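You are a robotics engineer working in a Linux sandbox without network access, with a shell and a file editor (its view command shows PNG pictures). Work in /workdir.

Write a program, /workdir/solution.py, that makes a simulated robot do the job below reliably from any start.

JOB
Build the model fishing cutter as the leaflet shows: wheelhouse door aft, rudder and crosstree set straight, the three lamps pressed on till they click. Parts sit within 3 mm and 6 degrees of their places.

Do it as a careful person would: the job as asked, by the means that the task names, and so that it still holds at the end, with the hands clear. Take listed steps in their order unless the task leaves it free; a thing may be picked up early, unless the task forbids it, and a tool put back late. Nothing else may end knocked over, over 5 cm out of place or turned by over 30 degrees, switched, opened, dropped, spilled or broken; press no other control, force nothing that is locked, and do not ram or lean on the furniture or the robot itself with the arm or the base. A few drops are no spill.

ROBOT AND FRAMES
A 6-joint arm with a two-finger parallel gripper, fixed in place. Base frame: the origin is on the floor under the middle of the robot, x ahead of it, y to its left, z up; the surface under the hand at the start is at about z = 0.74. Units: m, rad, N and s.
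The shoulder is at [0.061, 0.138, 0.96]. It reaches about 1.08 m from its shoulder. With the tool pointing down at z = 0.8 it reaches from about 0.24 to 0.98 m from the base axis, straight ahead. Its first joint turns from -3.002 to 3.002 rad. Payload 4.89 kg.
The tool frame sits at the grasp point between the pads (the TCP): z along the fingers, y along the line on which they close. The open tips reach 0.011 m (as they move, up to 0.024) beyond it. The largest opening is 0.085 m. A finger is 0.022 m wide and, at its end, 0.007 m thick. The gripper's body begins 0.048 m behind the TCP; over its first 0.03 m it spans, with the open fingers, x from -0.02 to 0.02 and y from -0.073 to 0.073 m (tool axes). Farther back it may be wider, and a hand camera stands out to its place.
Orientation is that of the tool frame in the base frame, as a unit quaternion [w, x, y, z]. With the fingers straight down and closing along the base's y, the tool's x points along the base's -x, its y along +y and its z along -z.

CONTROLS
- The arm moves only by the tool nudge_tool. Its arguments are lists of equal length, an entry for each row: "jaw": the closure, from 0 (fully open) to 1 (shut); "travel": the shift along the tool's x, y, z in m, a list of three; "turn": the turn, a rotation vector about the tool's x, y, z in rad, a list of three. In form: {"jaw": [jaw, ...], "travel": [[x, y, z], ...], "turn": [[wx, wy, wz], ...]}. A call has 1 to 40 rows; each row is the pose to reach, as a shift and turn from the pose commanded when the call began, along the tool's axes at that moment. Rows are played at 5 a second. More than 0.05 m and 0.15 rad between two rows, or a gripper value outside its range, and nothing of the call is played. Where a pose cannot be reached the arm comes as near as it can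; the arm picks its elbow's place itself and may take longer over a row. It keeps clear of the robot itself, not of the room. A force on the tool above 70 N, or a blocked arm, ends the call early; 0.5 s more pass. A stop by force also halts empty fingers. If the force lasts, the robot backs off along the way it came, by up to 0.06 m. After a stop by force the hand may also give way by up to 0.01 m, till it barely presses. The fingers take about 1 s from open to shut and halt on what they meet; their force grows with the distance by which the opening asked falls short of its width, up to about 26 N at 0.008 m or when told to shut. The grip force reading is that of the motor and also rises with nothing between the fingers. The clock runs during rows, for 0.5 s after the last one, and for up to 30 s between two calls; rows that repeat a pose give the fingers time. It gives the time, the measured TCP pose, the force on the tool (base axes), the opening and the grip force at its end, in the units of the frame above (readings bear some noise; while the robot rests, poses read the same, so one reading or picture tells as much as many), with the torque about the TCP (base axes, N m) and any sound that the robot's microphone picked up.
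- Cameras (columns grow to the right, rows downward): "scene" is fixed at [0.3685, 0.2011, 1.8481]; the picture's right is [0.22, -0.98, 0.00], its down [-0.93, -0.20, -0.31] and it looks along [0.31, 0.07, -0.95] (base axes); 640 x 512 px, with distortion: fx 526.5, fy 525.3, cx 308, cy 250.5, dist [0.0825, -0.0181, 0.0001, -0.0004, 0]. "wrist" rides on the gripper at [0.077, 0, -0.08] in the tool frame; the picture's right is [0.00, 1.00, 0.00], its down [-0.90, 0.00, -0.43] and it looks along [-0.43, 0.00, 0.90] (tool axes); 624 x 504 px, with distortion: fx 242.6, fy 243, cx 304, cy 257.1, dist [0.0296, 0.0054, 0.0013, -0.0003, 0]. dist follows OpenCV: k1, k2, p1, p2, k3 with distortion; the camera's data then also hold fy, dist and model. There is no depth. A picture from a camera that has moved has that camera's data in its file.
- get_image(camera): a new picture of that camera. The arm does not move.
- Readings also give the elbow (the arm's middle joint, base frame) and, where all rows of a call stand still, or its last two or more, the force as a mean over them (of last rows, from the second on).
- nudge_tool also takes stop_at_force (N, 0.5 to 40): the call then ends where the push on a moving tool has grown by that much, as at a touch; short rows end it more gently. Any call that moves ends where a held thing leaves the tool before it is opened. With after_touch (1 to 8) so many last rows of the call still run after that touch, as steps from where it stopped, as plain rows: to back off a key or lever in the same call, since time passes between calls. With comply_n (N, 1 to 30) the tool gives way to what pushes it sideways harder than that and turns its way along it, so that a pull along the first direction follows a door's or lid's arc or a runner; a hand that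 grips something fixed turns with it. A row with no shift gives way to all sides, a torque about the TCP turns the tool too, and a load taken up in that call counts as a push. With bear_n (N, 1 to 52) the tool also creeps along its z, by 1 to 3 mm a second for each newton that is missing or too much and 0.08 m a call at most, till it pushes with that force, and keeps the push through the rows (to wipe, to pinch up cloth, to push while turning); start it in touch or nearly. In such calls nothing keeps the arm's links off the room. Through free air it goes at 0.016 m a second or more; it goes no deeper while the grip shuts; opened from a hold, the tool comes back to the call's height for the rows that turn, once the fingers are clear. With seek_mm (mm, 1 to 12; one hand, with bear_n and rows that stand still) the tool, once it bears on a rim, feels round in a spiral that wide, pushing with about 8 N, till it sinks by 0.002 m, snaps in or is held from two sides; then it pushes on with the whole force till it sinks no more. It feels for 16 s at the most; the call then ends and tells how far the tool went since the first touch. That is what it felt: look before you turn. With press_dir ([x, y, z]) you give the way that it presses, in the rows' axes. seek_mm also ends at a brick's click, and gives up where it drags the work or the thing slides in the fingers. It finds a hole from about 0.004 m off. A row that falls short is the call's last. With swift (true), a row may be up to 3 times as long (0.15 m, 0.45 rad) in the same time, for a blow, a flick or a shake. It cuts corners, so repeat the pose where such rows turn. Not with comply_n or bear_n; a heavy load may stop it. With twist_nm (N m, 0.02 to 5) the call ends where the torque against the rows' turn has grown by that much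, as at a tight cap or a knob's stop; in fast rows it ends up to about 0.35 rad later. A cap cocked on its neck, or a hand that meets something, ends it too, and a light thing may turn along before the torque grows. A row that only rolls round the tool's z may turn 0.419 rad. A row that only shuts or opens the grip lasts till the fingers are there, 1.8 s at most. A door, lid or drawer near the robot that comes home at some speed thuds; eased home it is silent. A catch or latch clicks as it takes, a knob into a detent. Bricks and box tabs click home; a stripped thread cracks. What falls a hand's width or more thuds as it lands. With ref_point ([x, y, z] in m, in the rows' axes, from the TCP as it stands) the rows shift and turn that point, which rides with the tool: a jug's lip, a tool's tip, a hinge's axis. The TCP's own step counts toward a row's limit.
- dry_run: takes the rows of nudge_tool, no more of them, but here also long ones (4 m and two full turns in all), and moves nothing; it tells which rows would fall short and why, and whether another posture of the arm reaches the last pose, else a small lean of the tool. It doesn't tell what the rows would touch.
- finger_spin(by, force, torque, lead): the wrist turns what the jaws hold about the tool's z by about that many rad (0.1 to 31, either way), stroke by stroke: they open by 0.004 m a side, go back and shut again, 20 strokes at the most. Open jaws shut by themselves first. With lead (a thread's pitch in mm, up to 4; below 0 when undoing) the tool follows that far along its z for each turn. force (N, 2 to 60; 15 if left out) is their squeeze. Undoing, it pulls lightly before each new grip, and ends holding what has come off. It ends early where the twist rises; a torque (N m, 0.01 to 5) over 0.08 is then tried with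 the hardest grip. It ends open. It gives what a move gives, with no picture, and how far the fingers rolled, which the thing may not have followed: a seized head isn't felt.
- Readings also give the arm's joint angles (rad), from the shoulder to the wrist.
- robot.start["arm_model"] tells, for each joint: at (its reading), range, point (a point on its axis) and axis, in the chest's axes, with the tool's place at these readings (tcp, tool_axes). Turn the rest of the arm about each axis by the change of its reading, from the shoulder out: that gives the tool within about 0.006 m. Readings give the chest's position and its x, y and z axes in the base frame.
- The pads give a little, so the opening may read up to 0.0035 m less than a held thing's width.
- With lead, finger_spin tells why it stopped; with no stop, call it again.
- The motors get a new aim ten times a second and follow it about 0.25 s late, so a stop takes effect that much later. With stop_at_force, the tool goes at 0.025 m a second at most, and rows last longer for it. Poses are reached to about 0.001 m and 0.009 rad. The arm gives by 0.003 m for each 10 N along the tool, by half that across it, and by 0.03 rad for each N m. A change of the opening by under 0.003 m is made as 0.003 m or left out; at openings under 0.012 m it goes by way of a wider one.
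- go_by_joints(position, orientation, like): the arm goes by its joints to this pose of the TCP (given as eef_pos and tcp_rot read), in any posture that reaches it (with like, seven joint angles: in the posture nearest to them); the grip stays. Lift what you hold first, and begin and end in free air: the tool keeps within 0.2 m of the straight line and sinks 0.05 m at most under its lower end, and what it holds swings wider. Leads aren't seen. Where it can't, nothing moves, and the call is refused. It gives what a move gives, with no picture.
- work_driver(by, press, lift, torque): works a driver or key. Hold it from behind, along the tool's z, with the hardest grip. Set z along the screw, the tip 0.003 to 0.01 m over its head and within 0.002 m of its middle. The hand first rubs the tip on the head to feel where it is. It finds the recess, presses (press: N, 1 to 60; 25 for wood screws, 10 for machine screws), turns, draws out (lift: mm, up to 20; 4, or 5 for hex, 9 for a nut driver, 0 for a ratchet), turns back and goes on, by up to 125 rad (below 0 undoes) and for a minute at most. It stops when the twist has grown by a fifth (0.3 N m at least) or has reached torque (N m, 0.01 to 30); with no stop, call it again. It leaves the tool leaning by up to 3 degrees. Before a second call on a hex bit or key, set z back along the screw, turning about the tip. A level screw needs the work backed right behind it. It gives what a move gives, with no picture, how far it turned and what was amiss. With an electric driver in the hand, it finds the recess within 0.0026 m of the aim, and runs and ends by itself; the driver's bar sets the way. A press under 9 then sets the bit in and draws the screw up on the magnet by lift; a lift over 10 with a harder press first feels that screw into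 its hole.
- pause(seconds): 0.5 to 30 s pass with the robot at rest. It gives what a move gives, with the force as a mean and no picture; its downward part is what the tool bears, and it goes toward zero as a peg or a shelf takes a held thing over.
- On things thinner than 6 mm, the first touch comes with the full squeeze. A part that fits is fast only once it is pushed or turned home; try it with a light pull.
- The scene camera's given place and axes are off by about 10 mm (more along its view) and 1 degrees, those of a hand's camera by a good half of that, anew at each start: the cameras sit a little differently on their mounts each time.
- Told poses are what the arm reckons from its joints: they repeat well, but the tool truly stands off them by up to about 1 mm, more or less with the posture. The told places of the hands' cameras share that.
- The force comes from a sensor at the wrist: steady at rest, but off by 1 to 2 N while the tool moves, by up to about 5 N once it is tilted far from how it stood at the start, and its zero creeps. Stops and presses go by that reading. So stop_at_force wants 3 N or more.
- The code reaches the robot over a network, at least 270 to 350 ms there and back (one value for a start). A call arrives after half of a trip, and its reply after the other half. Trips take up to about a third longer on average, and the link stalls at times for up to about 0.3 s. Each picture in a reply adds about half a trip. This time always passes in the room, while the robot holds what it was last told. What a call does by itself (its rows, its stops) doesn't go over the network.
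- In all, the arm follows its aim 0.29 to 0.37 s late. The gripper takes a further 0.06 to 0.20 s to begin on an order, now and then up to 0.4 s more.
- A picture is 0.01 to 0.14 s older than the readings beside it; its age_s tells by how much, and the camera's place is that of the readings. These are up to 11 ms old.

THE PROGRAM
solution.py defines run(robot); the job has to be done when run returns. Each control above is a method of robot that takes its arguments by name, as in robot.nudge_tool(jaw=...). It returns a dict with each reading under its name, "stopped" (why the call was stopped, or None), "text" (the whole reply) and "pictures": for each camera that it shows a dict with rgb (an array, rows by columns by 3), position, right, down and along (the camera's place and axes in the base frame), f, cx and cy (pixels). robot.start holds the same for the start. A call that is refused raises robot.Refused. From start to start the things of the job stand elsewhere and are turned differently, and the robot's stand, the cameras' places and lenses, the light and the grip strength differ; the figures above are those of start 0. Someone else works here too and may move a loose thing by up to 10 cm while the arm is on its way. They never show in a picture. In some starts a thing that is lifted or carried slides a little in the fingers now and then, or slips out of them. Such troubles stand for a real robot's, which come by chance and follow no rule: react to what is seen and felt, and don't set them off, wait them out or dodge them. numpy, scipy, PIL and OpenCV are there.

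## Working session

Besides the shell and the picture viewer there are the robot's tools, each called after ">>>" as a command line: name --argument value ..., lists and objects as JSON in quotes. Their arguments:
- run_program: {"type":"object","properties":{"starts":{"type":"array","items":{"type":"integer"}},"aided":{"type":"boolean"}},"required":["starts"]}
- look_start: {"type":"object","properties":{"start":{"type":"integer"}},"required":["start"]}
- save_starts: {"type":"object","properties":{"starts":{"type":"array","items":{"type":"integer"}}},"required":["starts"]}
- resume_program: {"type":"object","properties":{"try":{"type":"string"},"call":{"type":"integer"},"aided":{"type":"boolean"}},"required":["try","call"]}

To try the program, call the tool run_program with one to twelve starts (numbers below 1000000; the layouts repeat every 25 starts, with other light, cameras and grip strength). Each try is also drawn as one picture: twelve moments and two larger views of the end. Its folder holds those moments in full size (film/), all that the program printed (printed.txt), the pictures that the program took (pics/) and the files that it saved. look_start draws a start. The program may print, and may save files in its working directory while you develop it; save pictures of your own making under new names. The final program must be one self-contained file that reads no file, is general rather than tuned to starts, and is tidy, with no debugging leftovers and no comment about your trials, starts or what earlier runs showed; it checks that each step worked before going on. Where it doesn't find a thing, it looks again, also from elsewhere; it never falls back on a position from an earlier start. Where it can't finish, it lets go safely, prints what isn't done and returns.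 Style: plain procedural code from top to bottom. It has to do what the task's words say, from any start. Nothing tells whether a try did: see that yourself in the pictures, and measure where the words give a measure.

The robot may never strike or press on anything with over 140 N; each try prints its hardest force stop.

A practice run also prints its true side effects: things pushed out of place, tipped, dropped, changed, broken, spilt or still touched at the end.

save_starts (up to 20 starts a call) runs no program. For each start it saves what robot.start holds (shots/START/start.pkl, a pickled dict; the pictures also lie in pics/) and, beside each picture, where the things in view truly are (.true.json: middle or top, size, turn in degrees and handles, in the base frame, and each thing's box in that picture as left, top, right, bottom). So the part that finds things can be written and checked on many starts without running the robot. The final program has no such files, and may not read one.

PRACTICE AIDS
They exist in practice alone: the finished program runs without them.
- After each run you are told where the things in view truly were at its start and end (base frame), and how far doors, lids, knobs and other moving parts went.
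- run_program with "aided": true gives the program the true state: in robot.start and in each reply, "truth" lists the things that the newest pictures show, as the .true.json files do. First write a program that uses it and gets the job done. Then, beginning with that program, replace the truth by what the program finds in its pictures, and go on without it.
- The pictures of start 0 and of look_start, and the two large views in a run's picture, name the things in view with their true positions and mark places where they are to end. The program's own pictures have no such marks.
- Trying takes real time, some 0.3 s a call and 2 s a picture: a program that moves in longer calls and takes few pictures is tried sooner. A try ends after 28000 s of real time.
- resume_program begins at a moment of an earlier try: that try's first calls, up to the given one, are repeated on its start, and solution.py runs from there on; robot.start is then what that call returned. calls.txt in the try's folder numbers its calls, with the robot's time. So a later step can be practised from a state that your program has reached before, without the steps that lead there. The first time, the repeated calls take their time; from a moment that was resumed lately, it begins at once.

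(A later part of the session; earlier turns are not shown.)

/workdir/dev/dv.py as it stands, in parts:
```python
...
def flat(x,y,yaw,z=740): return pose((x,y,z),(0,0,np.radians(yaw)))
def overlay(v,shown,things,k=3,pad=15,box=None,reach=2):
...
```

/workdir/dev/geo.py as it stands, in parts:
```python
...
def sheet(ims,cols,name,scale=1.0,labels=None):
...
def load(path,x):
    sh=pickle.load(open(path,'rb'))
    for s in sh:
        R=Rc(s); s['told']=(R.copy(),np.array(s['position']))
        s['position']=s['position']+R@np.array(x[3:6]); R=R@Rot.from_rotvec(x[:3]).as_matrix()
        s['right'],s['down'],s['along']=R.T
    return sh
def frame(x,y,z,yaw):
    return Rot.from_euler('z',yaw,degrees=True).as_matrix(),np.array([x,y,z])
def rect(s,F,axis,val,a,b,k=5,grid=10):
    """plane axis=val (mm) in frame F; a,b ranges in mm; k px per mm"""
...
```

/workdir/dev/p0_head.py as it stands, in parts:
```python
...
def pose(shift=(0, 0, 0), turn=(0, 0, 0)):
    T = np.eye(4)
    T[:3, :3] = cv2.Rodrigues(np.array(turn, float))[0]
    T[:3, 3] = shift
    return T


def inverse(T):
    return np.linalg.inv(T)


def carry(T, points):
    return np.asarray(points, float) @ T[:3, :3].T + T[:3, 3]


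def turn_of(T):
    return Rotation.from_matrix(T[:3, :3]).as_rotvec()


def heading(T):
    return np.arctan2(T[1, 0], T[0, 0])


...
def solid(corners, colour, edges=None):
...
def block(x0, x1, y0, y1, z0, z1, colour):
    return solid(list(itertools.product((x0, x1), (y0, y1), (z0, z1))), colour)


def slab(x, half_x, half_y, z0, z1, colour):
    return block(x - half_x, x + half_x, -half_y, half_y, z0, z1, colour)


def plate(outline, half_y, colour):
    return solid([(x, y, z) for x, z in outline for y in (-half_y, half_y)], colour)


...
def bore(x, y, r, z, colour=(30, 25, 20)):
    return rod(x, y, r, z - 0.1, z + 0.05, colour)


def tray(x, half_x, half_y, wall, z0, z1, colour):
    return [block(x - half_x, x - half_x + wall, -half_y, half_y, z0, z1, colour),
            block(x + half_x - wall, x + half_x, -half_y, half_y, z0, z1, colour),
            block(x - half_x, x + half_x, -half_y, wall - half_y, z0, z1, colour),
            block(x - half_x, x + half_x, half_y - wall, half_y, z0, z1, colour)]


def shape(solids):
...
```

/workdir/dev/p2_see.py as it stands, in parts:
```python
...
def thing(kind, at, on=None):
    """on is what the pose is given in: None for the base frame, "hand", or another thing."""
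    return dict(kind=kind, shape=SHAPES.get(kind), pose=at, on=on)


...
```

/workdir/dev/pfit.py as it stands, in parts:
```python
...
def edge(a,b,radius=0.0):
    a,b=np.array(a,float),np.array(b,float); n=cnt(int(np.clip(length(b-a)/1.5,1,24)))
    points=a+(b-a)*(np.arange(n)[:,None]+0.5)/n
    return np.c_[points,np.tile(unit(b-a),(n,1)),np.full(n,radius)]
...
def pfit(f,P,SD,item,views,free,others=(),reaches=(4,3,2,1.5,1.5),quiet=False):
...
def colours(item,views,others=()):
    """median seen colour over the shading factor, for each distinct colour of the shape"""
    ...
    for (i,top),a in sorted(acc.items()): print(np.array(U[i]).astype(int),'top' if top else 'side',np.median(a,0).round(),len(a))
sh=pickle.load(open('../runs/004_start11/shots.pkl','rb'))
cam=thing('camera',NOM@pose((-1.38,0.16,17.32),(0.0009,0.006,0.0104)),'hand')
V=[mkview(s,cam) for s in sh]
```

View /workdir/v/a.png

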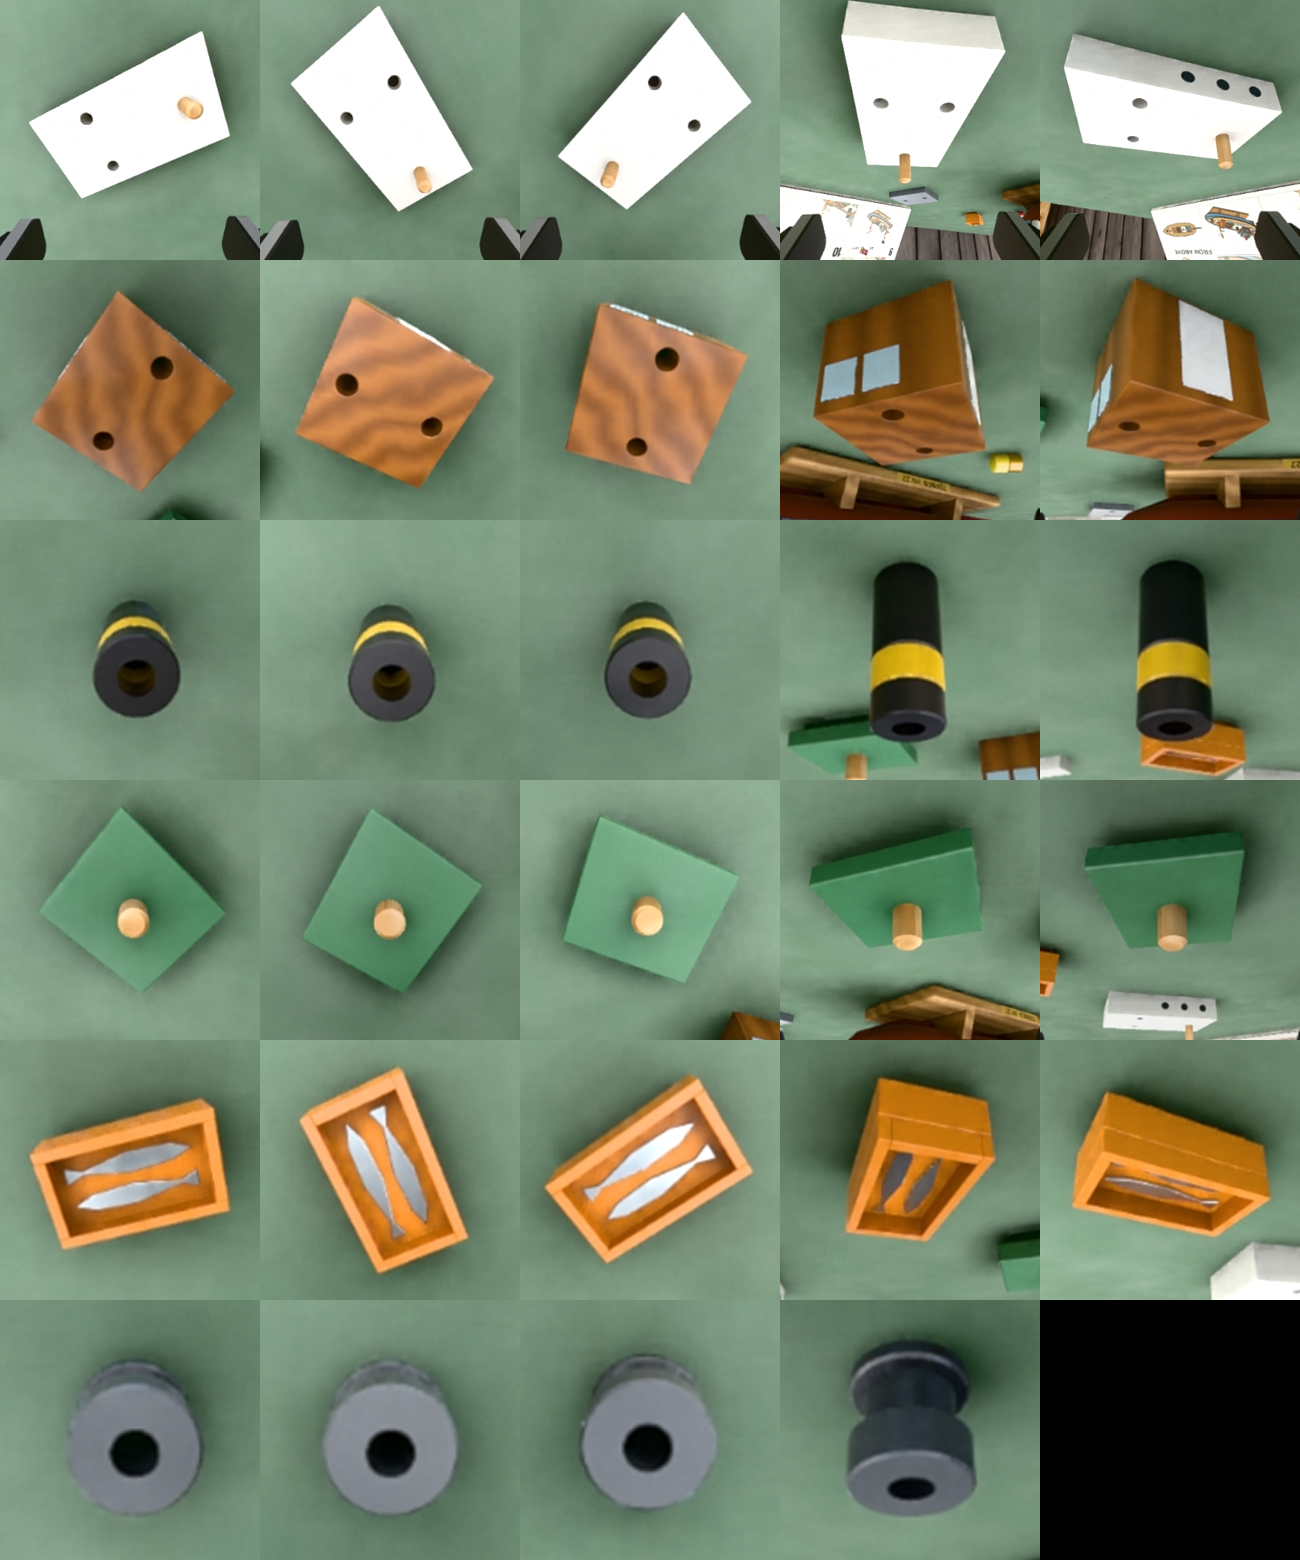

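```bash
cd /workdir/dev; cat > f_parts.py <<'E'
from pfit import *
cam['pose']=pickle.load(open('hull.pkl','rb'))[2]
GREY=(100,100,95); GLASS=(160,190,205)
J=dict(
casing=((713,-476,34),range(32,37),dict(hx=50,hy=28,h=22,px=40,pr=4,pz=39,bx=-14,by=16,br=3.5),
  lambda p:shape([slab(0,p['hx'],p['hy'],0,p['h'],WHITE),rod(p['px'],0,p['pr'],p['h'],p['pz'],WOOD),bore(p['bx'],p['by'],p['br'],p['h'],GREY),bore(p['bx'],-p['by'],p['br'],p['h'],GREY)])),
house=((540,-253,-28),range(37,42),dict(hx=23.5,hy=24.5,h=40,bx=0,by=16,br=3.5,dy=9,d0=2,d1=35,w0=22,w1=34,wa=-6,wb=6,wc=8,wd=20),
  lambda p:shape([slab(0,p['hx'],p['hy'],0,p['h'],(165,100,50)),bore(p['bx'],p['by'],p['br'],p['h']),bore(p['bx'],-p['by'],p['br'],p['h']),block(-p['hx']-0.5,-p['hx']+1,-p['dy'],p['dy'],p['d0'],p['d1'],WHITE),
     block(p['wa'],p['wb'],-p['hy']-0.4,p['hy']+0.4,p['w0'],p['w1'],GLASS),block(p['wc'],p['wd'],-p['hy']-0.4,p['hy']+0.4,p['w0'],p['w1'],GLASS)])),
funnel=((480,-404,0),range(42,47),dict(r=9.5,r2=10,a=30,b=40,h=48,br=4.3),
  lambda p:shape([rod(0,0,p['r'],0,p['a'],DARK),rod(0,0,p['r2'],p['a'],p['b'],(230,190,30)),rod(0,0,p['r'],p['b'],p['h'],(60,60,62)),bore(0,0,p['br'],p['h'],(10,10,10))])),
hatch=((582,-351,-123),range(47,52),dict(hx=25,hy=28,a=9,b=16,pr=5,pz=30),
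  lambda p:shape([slab(0,19,22,0,p['a'],VAGUE),slab(0,p['hx'],p['hy'],p['a'],p['b'],(65,135,85)),rod(0,0,p['pr'],p['b'],p['pz'],WOOD)])),
box=((568,-461,114),range(52,57),dict(hx=14,hy=24,a=6,f=15,w=3,h=23),
  lambda p:shape([slab(0,10,20,0,p['a'],VAGUE),slab(0,p['hx'],p['hy'],p['a'],p['f'],ORANGE),slab(0,8,18,p['f'],p['f']+1,VAGUE)]+tray(0,p['hx'],p['hy'],p['w'],p['f'],p['h'],ORANGE))),
capstan=((558,12,0),range(57,61),dict(r0=12,a=4,r1=9,b=14,r2=11.5,h=25,br=4.2),
  lambda p:shape([rod(0,0,p['r0'],0,p['a'],(60,62,70)),rod(0,0,p['r1'],p['a'],p['b'],(60,62,70)),rod(0,0,p['r2'],p['b'],p['h'],(100,103,115)),bore(0,0,p['br'],p['h'],(10,10,10))])),
cross=((547,-592,161),range(61,66),dict(hx=7,hy=34,h=9,br=3.5),lambda p:shape([slab(0,p['hx'],p['hy'],0,p['h'],WHITE),bore(0,0,p['br'],p['h'],GREY)])),
roof=((859,-339,68),[72,73,7,6,25],dict(hx=28,hy=29,h=9,bx=0,by=16,br=3.5),lambda p:shape([slab(0,p['hx'],p['hy'],0,p['h'],(125,128,140)),bore(p['bx'],p['by'],p['br'],p['h']),bore(p['bx'],-p['by'],p['br'],p['h'])])),
)
ims=[]
for k in sys.argv[1:] or J:
    at,idx,P,f=J[k]; t=thing(k,flat(*at)); t['shape']=f(P); vs=[V[i] for i in idx]; print('==',k)
    fit(vs,[t],[(t,(3,3,0,0,0,0.03))],[t],(8,5))
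    pfit(f,P,{'*':3},t,vs,[(t,(3,3,0,0,0,0.03))],reaches=(10,6,4,3,2,1.5))
    print(t['pose'][:3,3],np.degrees(heading(t['pose']))); colours(t,vs)
    for v in (vs[0],vs[-1]):
        im=overlay(v,[t],[t],3,8); ims.append(cv2.resize(im,None,fx=330/max(im.shape[:2]),fy=330/max(im.shape[:2]),interpolation=cv2.INTER_AREA))
sheet(ims,4,'a.png')
E
time python f_parts.py | grep -v "^reach [0-9]* "
```

```text
== casing
reach 1.5 n 1043 found 0.78 med 0.26
{'hx': 49.84, 'hy': 28.12, 'h': 19.02, 'px': 37.54, 'pr': 4.04, 'pz': 36.6, 'bx': -19.89, 'by': 15.96, 'br': 3.44}
weak {'px': 0.48, 'pz': 0.28}
[ 713.5485 -475.6784  740.    ] 34.50527630843735
[100 100  95] side [184. 198. 179.] 4
[100 100  95] top [82. 86. 75.] 393
[220 175 120] side [272. 236. 163.] 443
[220 175 120] top [199. 190. 148.] 218
[235 235 230] side [244. 269. 240.] 4643
[235 235 230] top [210. 229. 213.] 27980
== house
reach 1.5 n 1312 found 0.76 med 0.33
{'hx': 23.78, 'hy': 24.73, 'h': 39.41, 'bx': 0.04, 'by': 15.91, 'br': 3.57, 'dy': 9.2, 'd0': 1.72, 'd1': 36.12, 'w0': 20.53, 'w1': 35.0, 'wa': -6.08, 'wb': 6.25, 'wc': 8.86, 'wd': 21.2}
weak {}
[ 540.2037 -253.2332  740.    ] -28.095602258123055
[30 25 20] side [141.  89.  31.] 6
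[30 25 20] top [50. 26.  1.] 438
[160 190 205] side [194. 250. 247.] 627
[160 190 205] top [125. 117.  95.] 49
[165 100  50] side [144.  98.  16.] 4270
[165 100  50] top [140.  99.  53.] 13158
[235 235 230] side [268. 296. 280.] 839
[235 235 230] top [180. 178. 152.] 48
== funnel
reach 1.5 n 856 found 0.86 med 0.35
{'r': 9.84, 'r2': 9.81, 'a': 27.48, 'b': 37.94, 'h': 47.1, 'br': 4.34}
weak {}
[ 481.2689 -403.907   740.    ] -0.17507307821030754
[10 10 10] side [44. 50. 52.] 3
[10 10 10] top [23. 19.  2.] 356
[30 25 20] side [23. 33. 22.] 1236
[30 25 20] top [150. 143.  50.] 6
[60 60 62] side [51. 53. 40.] 627
[60 60 62] top [48. 54. 51.] 1452
[230 190  30] side [261. 233.  35.] 610
== hatch
reach 1.5 n 837 found 0.51 med 0.38
{'hx': 24.9, 'hy': 27.86, 'a': 6.66, 'b': 14.62, 'pr': 5.55, 'pz': 28.67}
weak {'a': 0.25}
[ 583.3538 -351.463   740.    ] -122.41218535013206
[ 65 135  85] side [ 36. 112.  54.] 1145
[ 65 135  85] top [ 74. 128.  89.] 11684
[220 175 120] side [201. 173.  98.] 465
[220 175 120] top [202. 175. 115.] 451
== box
reach 1.5 n 1248 found 0.79 med 0.38
{'hx': 14.08, 'hy': 24.16, 'a': 3.34, 'f': 15.44, 'w': 3.2, 'h': 22.14}
weak {'a': 0.23}
[ 568.4699 -461.6001  740.    ] 113.59354873953096
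[215 130  40] side [213. 141.  15.] 3257
[215 130  40] top [191. 141.  62.] 3072
== capstan
reach 1.5 n 531 found 0.65 med 0.44
{'r0': 12.22, 'a': 2.96, 'r1': 10.9, 'b': 15.01, 'r2': 11.96, 'h': 24.29, 'br': 4.25}
weak {'a': 0.16, 'b': 0.24}
[558.7188  11.4721 740.    ] -0.049182632717273515
[10 10 10] top [3. 9. 8.] 213
[60 62 70] side [44. 61. 61.] 359
[60 62 70] top [69. 83. 78.] 148
[100 103 115] side [70. 90. 86.] 369
[100 103 115] top [ 96. 111. 108.] 1488
== cross
reach 1.5 n 588 found 0.93 med 0.27
{'hx': 7.22, 'hy': 34.01, 'h': 7.84, 'br': 3.79}
weak {}
[ 548.3734 -591.8833  740.    ] 161.1145132119728
[100 100  95] side [170. 190. 171.] 1
[100 100  95] top [88. 93. 81.] 156
[235 235 230] side [225. 247. 220.] 926
[235 235 230] top [199. 218. 199.] 3528
== roof
reach 1.5 n 711 found 0.71 med 0.23
{'hx': 27.91, 'hy': 28.99, 'h': 7.64, 'bx': 0.01, 'by': 16.02, 'br': 3.49}
weak {'h': 0.16}
[ 859.6925 -338.9015  740.    ] 67.60750258907137
[30 25 20] top [13. 21. 20.] 141
[125 128 140] side [142. 164. 146.] 221
[125 128 140] top [138. 156. 154.] 6213
real	0m4.874s
user	0m6.341s
sys	0m0.524s
```

View /workdir/v/a.png

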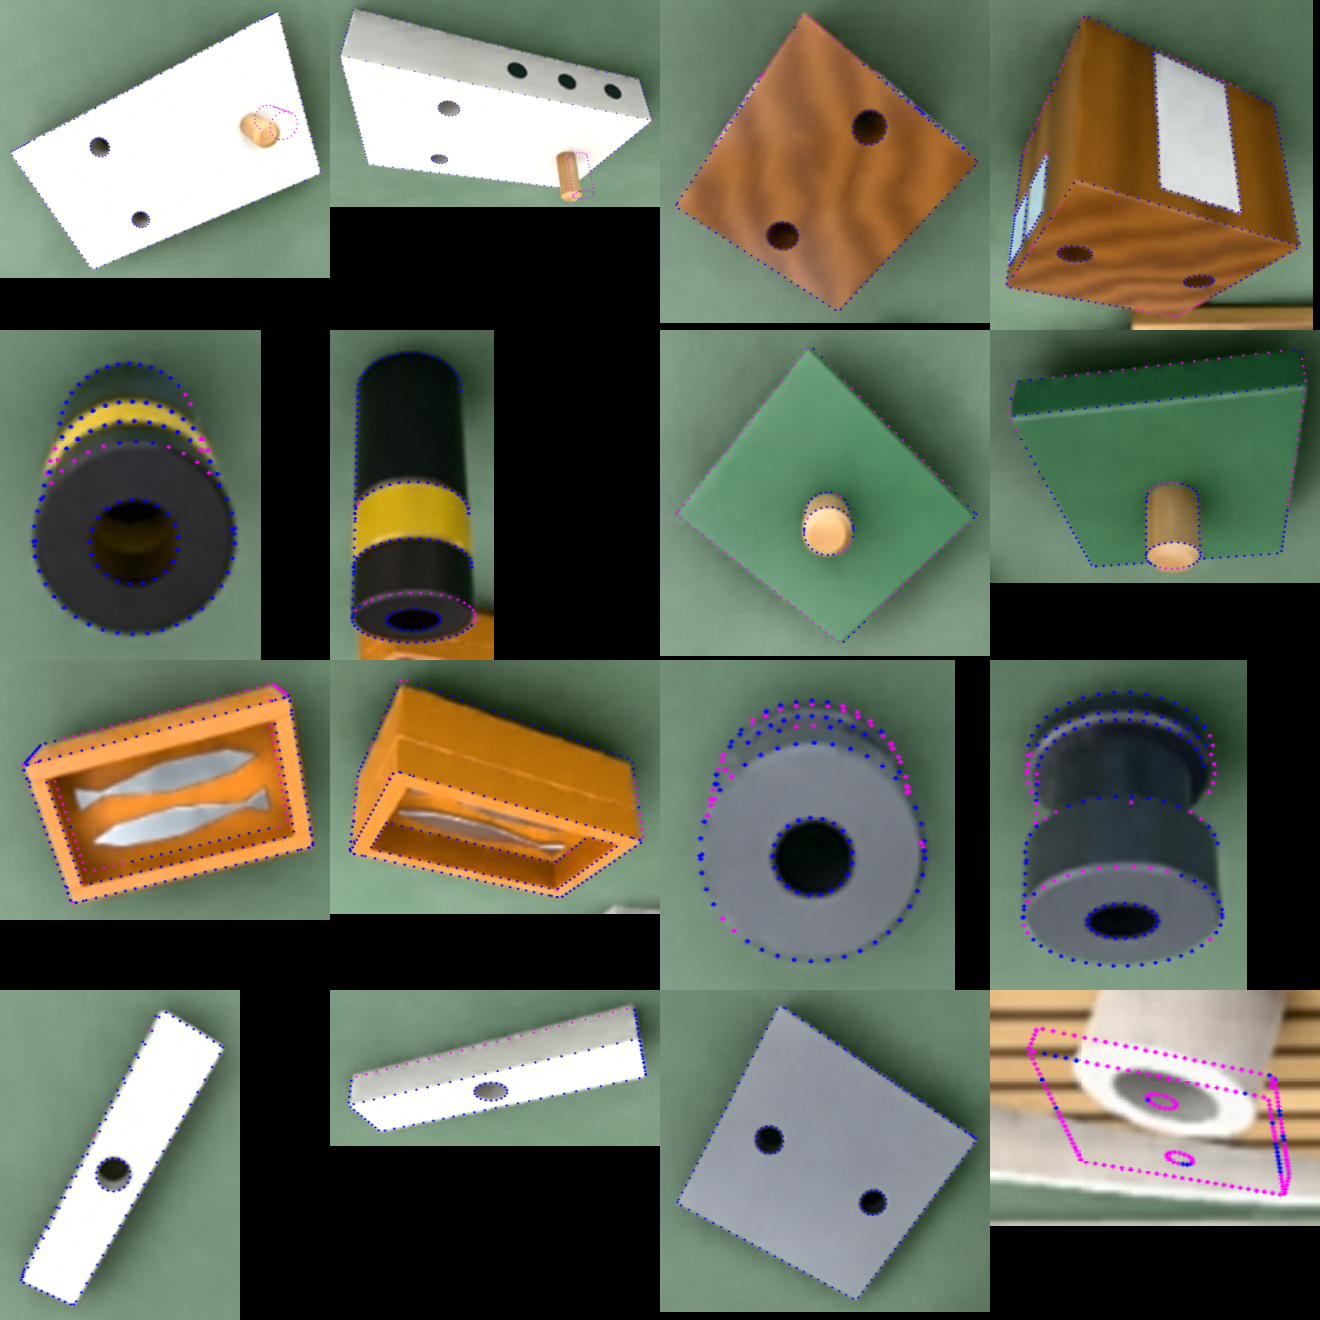

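```bash
cd /workdir/dev; sed -i 's/px=40,pr=4,pz=39,bx=-14/px=31,pr=4,pz=38,bx=-20/; s/hy=28,h=22/hy=28,h=19/' f_parts.py; python f_parts.py casing | grep hx; cat > t2.py <<'E'
from pfit import *
ims=[V[i]['raw'] for i in (74,76,78,80,82,84,86,88,90)]
sheet(ims,3,'a.png',0.8,labels=(74,76,78,80,82,84,86,88,90))
E
python t2.py
```

```text
{'hx': 49.83, 'hy': 28.11, 'h': 19.03, 'px': 32.06, 'pr': 3.95, 'pz': 37.6, 'bx': -19.9, 'by': 15.96, 'br': 3.44}
```

View /workdir/v/a.png

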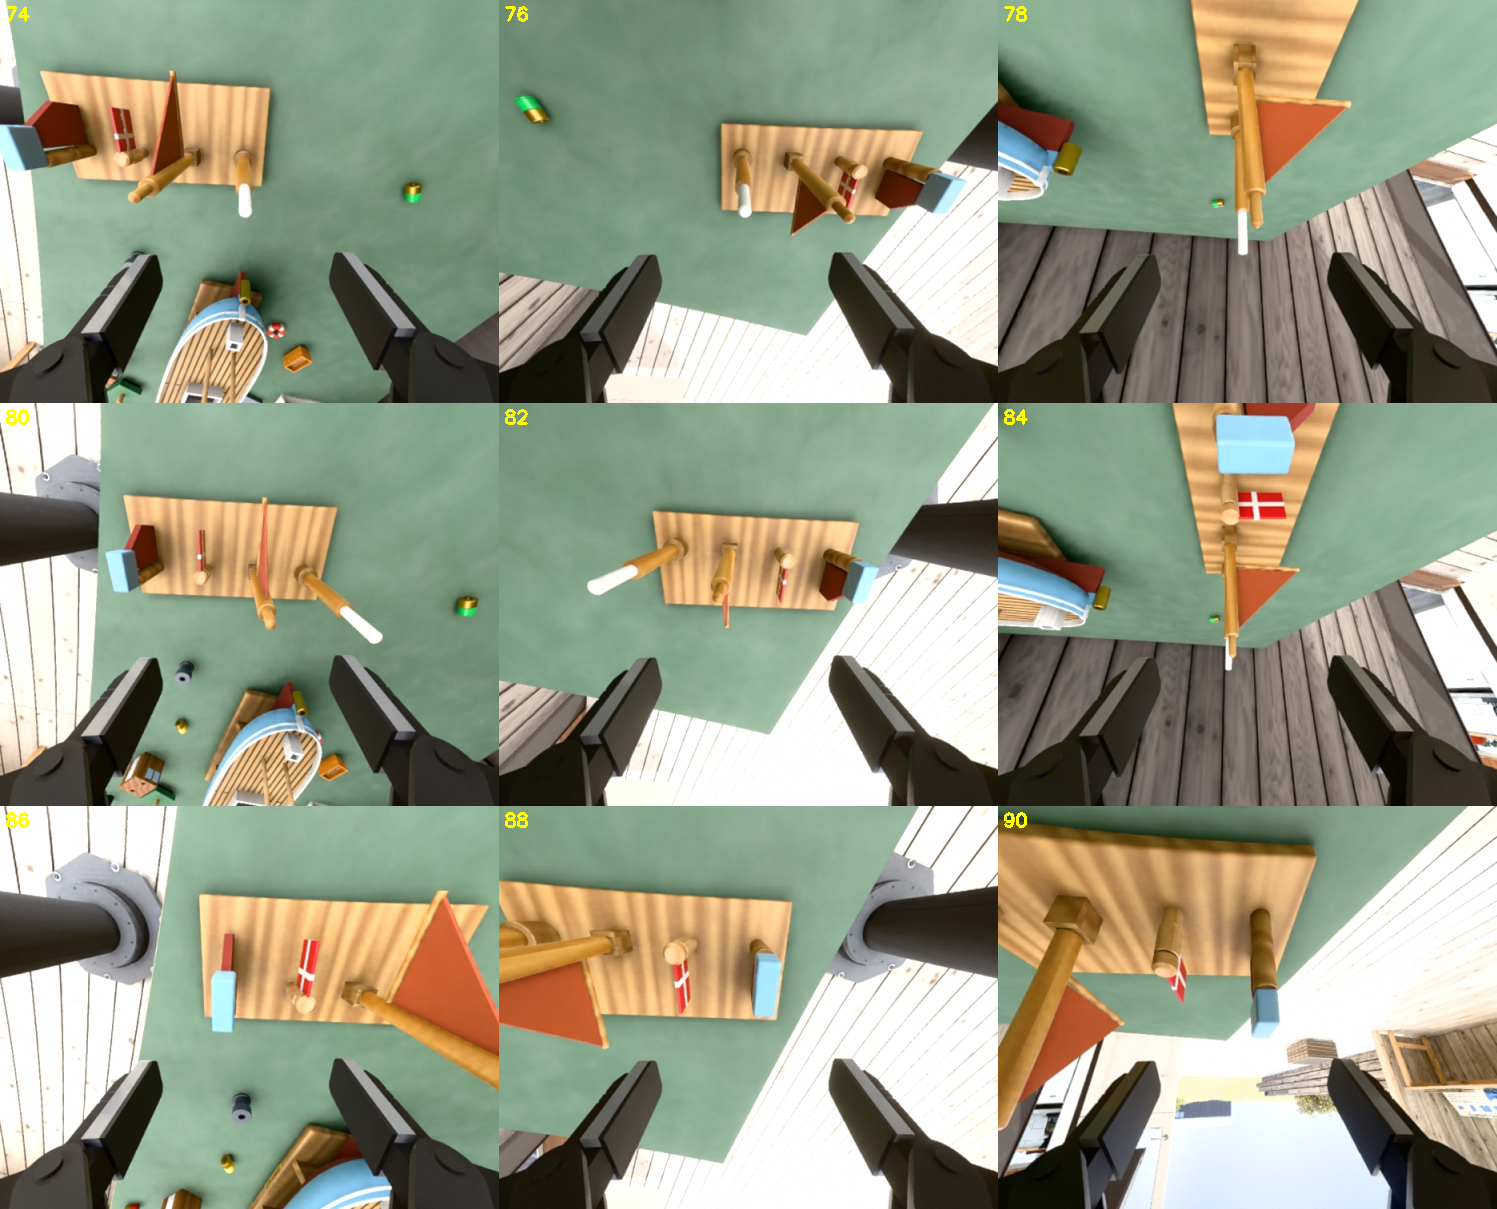

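```bash
cd /workdir/dev; cat > f_rack.py <<'E'
from pfit import *
cam['pose']=pickle.load(open('hull.pkl','rb'))[2]
R0=flat(657,210,-73,739.1); SAIL=(185,90,50)
J=dict(
rack=(pose(),dict(x0=-70,x1=35,y0=-196,y1=24,t=10,r=10.5,h=30,sy=-57.5,sh=8.3,fy=-113.5,fr=6,fh=26,ry=-170.5,rr=6.5,rh=70),
  lambda p:shape([block(p['x0'],p['x1'],p['y0'],p['y1'],0,p['t'],WOOD),rod(0,0,p['r'],p['t'],p['h'],TEAK),block(-p['sh'],p['sh'],p['sy']-p['sh'],p['sy']+p['sh'],p['t'],p['h'],TEAK),rod(0,p['fy'],p['fr'],p['t'],p['fh'],TEAK),rod(0,p['ry'],p['rr'],p['t'],p['rh'],(150,105,50))])),
main=(pose((0,0,12)),dict(r=6,a=104,r2=3,h=140),lambda p:shape([rod(0,0,p['r'],0,p['a'],TEAK),rod(0,0,p['r2'],p['a'],p['h'],WHITE)])),
mizzen=(pose((0,-57.5,10)),dict(r=5.7,a=120,r2=3,h=137,s0=51,sx=-66,s1=56,s2=115,b0=48,b1=54,bx=-70),
  lambda p:shape([slab(0,4,4,0,20,TEAK),rod(0,0,p['r'],20,p['a'],TEAK),rod(0,0,p['r2'],p['a'],p['h'],TEAK),plate([(-5,p['s0']),(p['sx'],p['s1']),(-5,p['s2'])],0.8,SAIL),plate([(-5,p['b0']-2),(p['bx'],p['b1']-2),(p['bx'],p['b1']+2),(-5,p['b0']+2)],2,WOOD)])),
flag=(pose((0,-113.5,26)),dict(r=6.8,h=31,x=-43,t=1,z0=1.5,z1=30,c0=13.5,c1=18.5,v0=-22.3,v1=-17.7),
  lambda p:shape([rod(0,0,p['r'],0,p['h'],WOOD),block(p['x'],-6.5,-p['t'],p['t'],p['z0'],p['z1'],RED),block(p['x']-0.2,-6.5,-p['t']-0.2,p['t']+0.2,p['c0'],p['c1'],WHITE),block(p['v0'],p['v1'],-p['t']-0.25,p['t']+0.25,p['z0']-0.3,p['z1']+0.3,WHITE)])),
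rudder=(pose((0,-170.5,70)),dict(x0=-31,x1=6,t=6,h=20,a=-9,b=-31,c=-45,d=-15,e=-54,bt=2.5),
  lambda p:shape([block(p['x0'],p['x1'],-p['t'],p['t'],0,p['h'],BLUE),plate([(p['a'],0),(p['b'],0),(p['c'],p['d']),(p['c'],p['e']),(p['a'],p['e'])],p['bt'],(110,35,25)),rod(0,0,3,-25,0,VAGUE)])),
)
T={k:thing(k,R0@J[k][0]) for k in J}
for k in J: T[k]['shape']=J[k][2](J[k][1])
vs=V[74:91]; ims=[]
for k in J:
    at,P,f=J[k]; t=T[k]; oth=[T[o] for o in T if o!=k]; print('==',k)
    sd=(3,3,0,0,0,0.03) if k=='rack' else (2,2,0,.04,.04,0 if k=='main' else .15)
    fit(vs,[t],[(t,sd)],[t]+oth,(10,8,5))
    pfit(f,P,{'*':2},t,vs,[(t,sd)],oth,reaches=(8,6,4,3,2,1.5))
    r=inverse(T['rack']['pose'])@t['pose']; print(t['pose'][:3,3],r[:3,3],np.degrees(turn_of(r))); colours(t,vs[::3],oth)
A=list(T.values())
sheet([overlay(V[i],A,A,1.8,box=(100,30,520,330)) for i in (75,79,84,85,89,90)],2,'a.png')
E
time python f_rack.py | grep -v "^reach [0-9]* "
```

```text
== rack
reach 1.5 n 4531 found 0.76 med 0.37
{'x0': -69.58, 'x1': 34.55, 'y0': -194.66, 'y1': 24.02, 't': 11.8, 'r': 10.44, 'h': 33.57, 'sy': -56.91, 'sh': 7.9, 'fy': -112.6, 'fr': 5.52, 'fh': 25.86, 'ry': -169.65, 'rr': 6.55, 'rh': 72.8}
weak {'fh': 0.54, 'rh': 0.18}
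[657.1355 209.264  739.1   ] [0. 0. 0.] [0. 0. 0.]
[150 105  50] side [110.  74.  15.] 1236
[150 105  50] top [60. 73. 63.] 15
[190 125  50] side [157. 116.  46.] 1481
[190 125  50] top [136. 109.  58.] 363
[220 175 120] side [148. 125.  64.] 3849
[220 175 120] top [176. 148.  93.] 48971
== main
reach 1.5 n 1343 found 0.71 med 0.34
{'r': 5.72, 'a': 105.1, 'r2': 3.58, 'h': 139.09}
weak {}
[657.5618 209.0192 751.0996] [ 0.3579  0.337  11.9996] [ 0.0228 -0.1866  0.1355]
[190 125  50] side [217. 159.  62.] 1821
[190 125  50] top [162. 135.  75.] 88
[235 235 230] side [291. 315. 288.] 550
[235 235 230] top [200. 217. 201.] 82
== mizzen
reach 1.5 n 3037 found 0.65 med 0.48
{'r': 5.83, 'a': 121.23, 'r2': 2.85, 'h': 138.0, 's0': 50.2, 'sx': -66.6, 's1': 56.3, 's2': 116.19, 'b0': 48.78, 'b1': 54.58, 'bx': -69.43}
weak {'s0': 0.15, 'sx': 0.16, 'bx': 0.15}
[602.673  192.8591 749.1171] [ -0.1006 -56.8795  10.0171] [-0.2005 -1.4688  0.2635]
[185  90  50] side [213. 107.  49.] 6852
[185  90  50] top [192. 111.  71.] 761
[190 125  50] side [213. 155.  55.] 3043
[190 125  50] top [172. 138.  75.] 214
[220 175 120] side [258. 208. 105.] 782
[220 175 120] top [161. 131.  74.] 386
== flag
reach 1.5 n 3784 found 0.77 med 0.31
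{'r': 7.02, 'h': 30.65, 'x': -42.53, 't': 1.04, 'z0': 3.96, 'z1': 31.11, 'c0': 14.97, 'c1': 20.13, 'v0': -22.15, 'v1': -17.59}
weak {}
[549.0964 176.5896 765.1047] [  -0.0736 -112.8718   26.0047] [-0.0688 -2.5219 -0.0466]
[205  45  35] side [185.  48.  27.] 1086
[205  45  35] top [184.  79.  67.] 227
[220 175 120] side [174. 132.  65.] 570
[220 175 120] top [197. 176. 121.] 390
[235 235 230] side [191. 153. 108.] 437
[235 235 230] top [180. 168. 149.] 70
== rudder
reach 1.5 n 2505 found 0.67 med 0.32
{'x0': -27.14, 'x1': 3.65, 't': 5.78, 'h': 20.27, 'a': -10.37, 'b': -27.63, 'c': -46.63, 'd': -25.11, 'e': -53.27, 'bt': 2.96}
weak {'x0': 0.82, 'x1': 0.82, 'a': 0.82, 'b': 0.83, 'c': 0.81, 'd': 0.22, 'e': 0.21}
[494.8606 159.2519 809.1137] [   0.7844 -169.805    70.0137] [-0.3679 -2.5802 -0.2442]
[110  35  25] side [101.  30.   2.] 3685
[110  35  25] top [129.  69.  57.] 6
[140 190 220] side [ 86. 112. 104.] 1836
[140 190 220] top [145. 203. 197.] 1349
real	0m7.561s
user	0m9.667s
sys	0m0.431s
```

View /workdir/v/a.png

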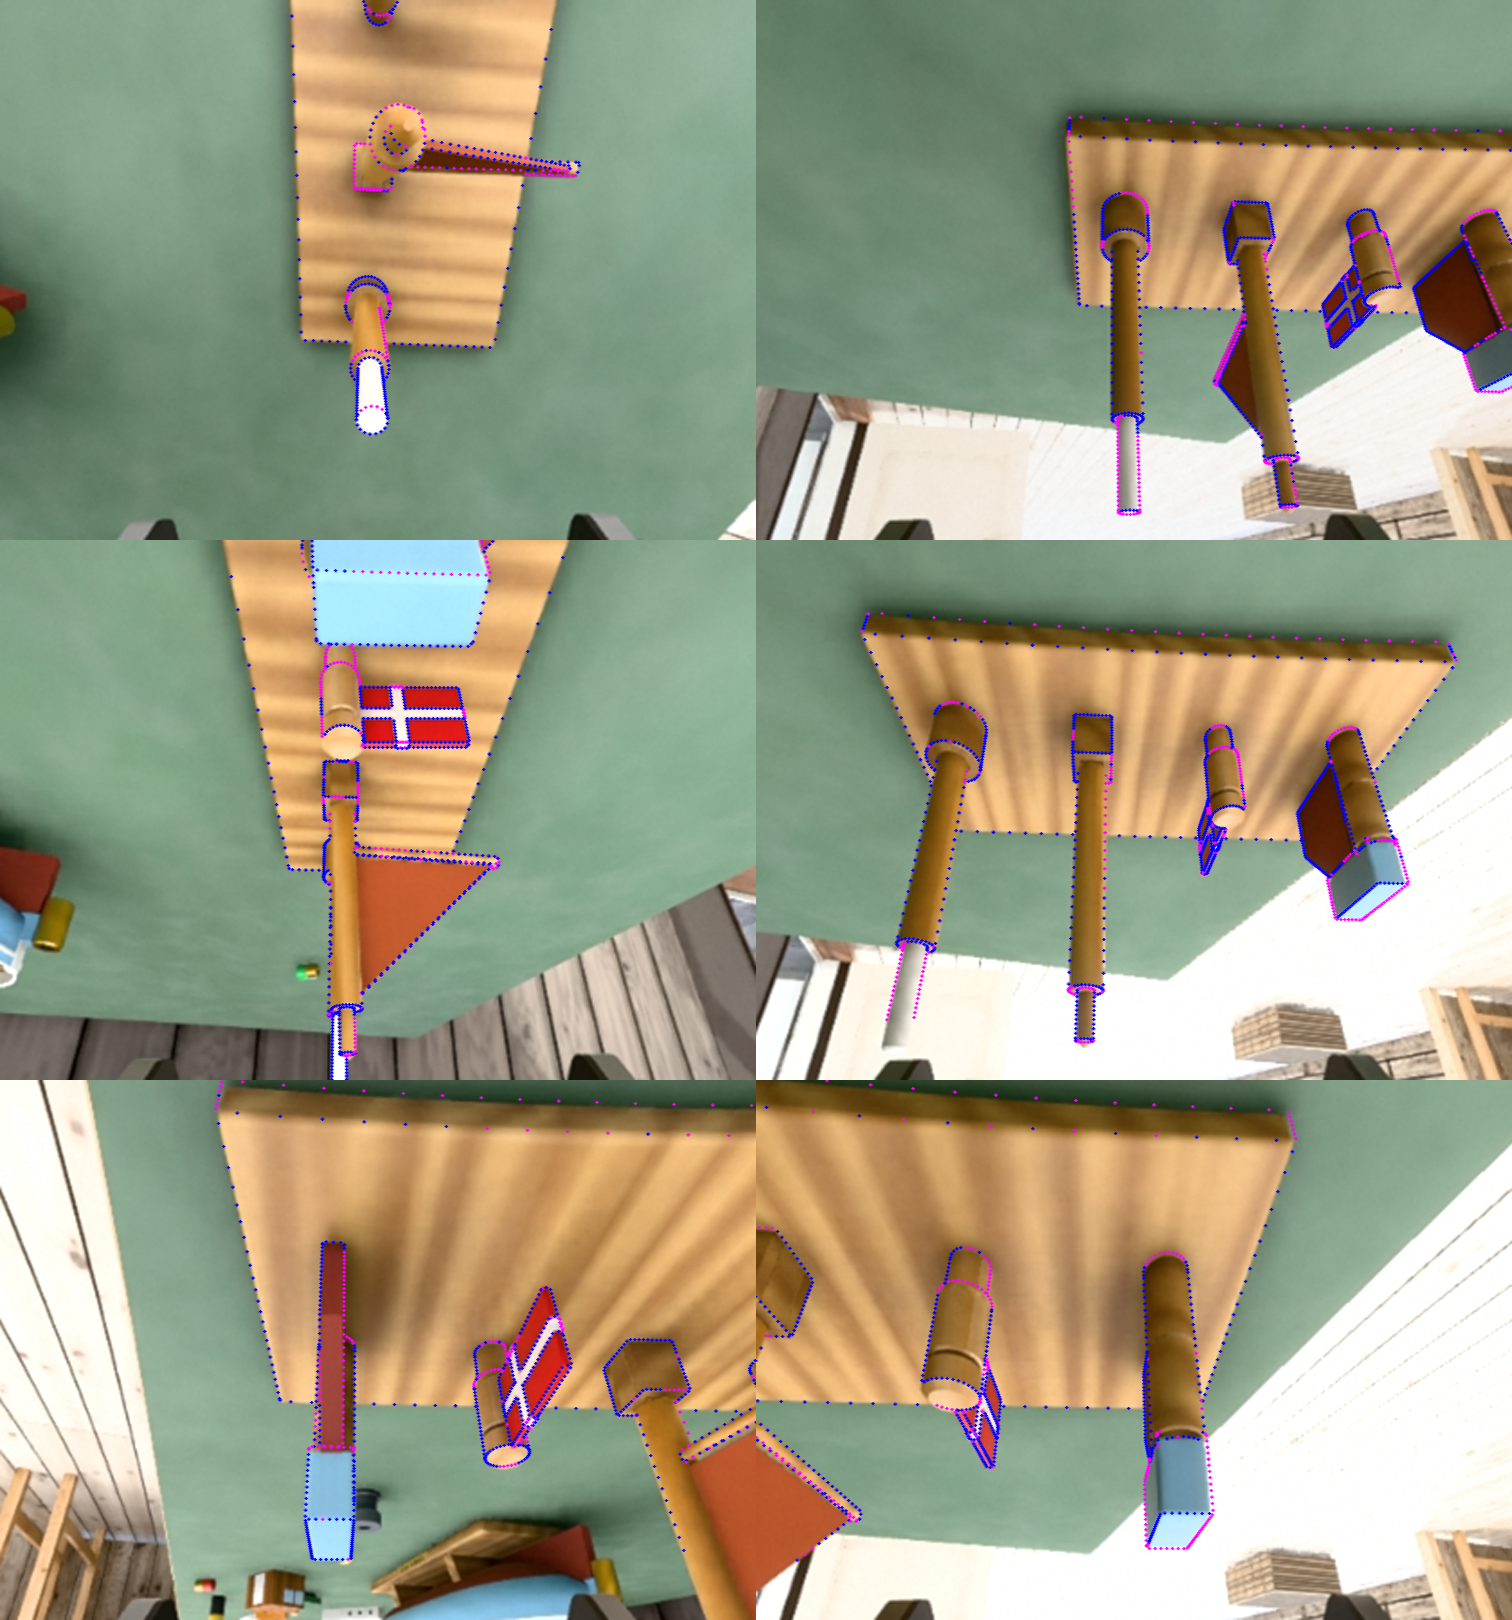

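```bash
cd /workdir/dev; cat > t2.py <<'E'
from pfit import *
cam['pose']=pickle.load(open('hull.pkl','rb'))[2]
D=[]
for s,v in zip(sh,V):
    D.append(np.r_[v['hand'][:3,3]-s['p']*1000, 1000*Rotation.from_matrix(v['hand'][:3,:3]@s['R'].T).as_rotvec()])
D=np.array(D); print(D.mean(0),D.std(0)); print(D[::9])
def lampf(p): return shape([rod(0,0,p['r'],0,p['a'],BRASS),rod(0,0,p['r2'],p['a'],p['b'],(225,50,45)),rod(0,0,p['r3'],p['b'],p['h'],(225,50,45)),bore(0,0,p['br'],0,(70,45,15))])
ims=[]
for yaw in (27,207):
    t=thing('l',flat(461,-293,yaw,739.1+7.3)@pose(turn=(0,np.pi/2,0))@pose((0,0,-12))); P=dict(r=7,a=11,r2=7.5,b=22,r3=6,h=24,br=3.3); t['shape']=lampf(P); vs=V[66:70]
    sd=(0.5,3,3,0.2,0.05,0)
    if fit(vs,[t],[(t,sd)],[t],(8,5,3,2))[0]<0.5: continue
    pfit(lampf,P,{'*':1},t,vs,[(t,(0.5,1,0,0.1,0.05,0))]); colours(t,vs); print(t['pose'])
    ims+=[cv2.resize(overlay(v,[t],[t],4,8),(300,300)) for v in vs]
def buoyf(p):
    solids=[]
    for i in range(16):
        ends=[pose(turn=(0,0,(i+k)*np.pi/8)) for k in (0,1)]
        section=[(p['R']+p['r']*np.cos(a),0,p['z']+p['r']*np.sin(a)) for a in np.arange(8)*np.pi/4]
        a,b=(carry(T,(p['R']+.15,0,p['z'])) for T in ends)
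        solids.append(solid(np.vstack([carry(T,section) for T in ends]),RED,[edge(a,b,p['r']),edge(a,b,-p['r'])]))
    return shape(solids)
t=thing('b',flat(824,-74,170,739.1)); P=dict(R=11.3,r=5,z=5); t['shape']=buoyf(P); vs=V[70:72]
pfit(buoyf,P,{'*':1,'z':0},t,vs,[(t,(2,2,0,0,0,0))]); ims+=[cv2.resize(overlay(v,[t],[t],4,8),(300,300)) for v in vs]
h=thing('h',flat(540.2,-253.2,-28.1,739.1))
import geo
s2=geo.load('../runs/004_start11/shots.pkl',geo.X11)
ims.append(geo.rect(s2[30],geo.frame(.5402,-.2532,.7391,-28.1),'x',24,(-30,30),(-5,50),k=5))
ims.append(geo.rect(s2[31],geo.frame(.5402,-.2532,.7391,-28.1),'x',24,(-30,30),(-5,50),k=5))
sheet(ims,4,'a.png')
E
python t2.py | grep -v "^reach [0-9]* "
```

```text
[ 1.1272 -0.5392 -0.0244 -1.4594  0.9124 -1.7223] [0.2091 0.2082 0.1752 0.8634 0.787  0.8692]
[[ 1.2346 -0.5783 -0.0366 -1.7465 -0.2975 -1.6522]
 [ 1.3019 -0.7613 -0.0857 -0.6958 -0.2861  0.3699]
 [ 1.1192 -0.1445  0.1135 -2.5015  1.5356 -1.7218]
 [ 1.1087 -0.6126 -0.186  -2.0957 -0.2738 -1.6802]
 [ 0.7964 -0.7278  0.0615 -0.4564  1.5414 -1.4495]
 [ 1.6559 -0.5249 -0.3394 -0.3485 -1.5578 -2.7352]
 [ 1.2831 -0.2804 -0.1053 -1.5416  1.8076 -1.493 ]
 [ 1.2054 -0.5024  0.0257 -0.7084  1.4132 -2.0031]
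 [ 1.0696 -0.3911  0.1756 -1.507   1.6021 -2.9203]
 [ 1.1596 -0.7351 -0.1718 -2.5689  1.1223 -1.0646]
 [ 1.1835 -0.2039 -0.1695 -1.5976  0.6723 -1.4068]]
reach 1.5 n 495 found 0.72 med 0.37
reach 1.5 n 495 found 0.73 med 0.37
{'r': 6.92, 'a': 10.65, 'r2': 7.09, 'b': 21.62, 'r3': 5.49, 'h': 22.54, 'br': 3.21}
weak {'r3': 0.46, 'h': 0.2}
[70 45 15] side [92. 23.  0.] 37
[70 45 15] top [68. 28.  0.] 3
[185 150  40] side [123. 118.   9.] 196
[185 150  40] top [172. 147.  40.] 454
[225  50  45] side [206.  66.  36.] 73
[225  50  45] top [203.  66.  50.] 451
[[   0.0017   -0.4523    0.8919  450.3775]
 [   0.0009    0.8919    0.4523 -298.6512]
 [  -1.        0.        0.0019  747.6109]
 [   0.        0.        0.        1.    ]]
reach 1.5 n 179 found 0.51 med 0.42
reach 1.5 n 122 found 0.48 med 0.38
{'R': 11.38, 'r': 6.55, 'z': 5.0}
weak {'R': 0.25, 'r': 0.24}
```

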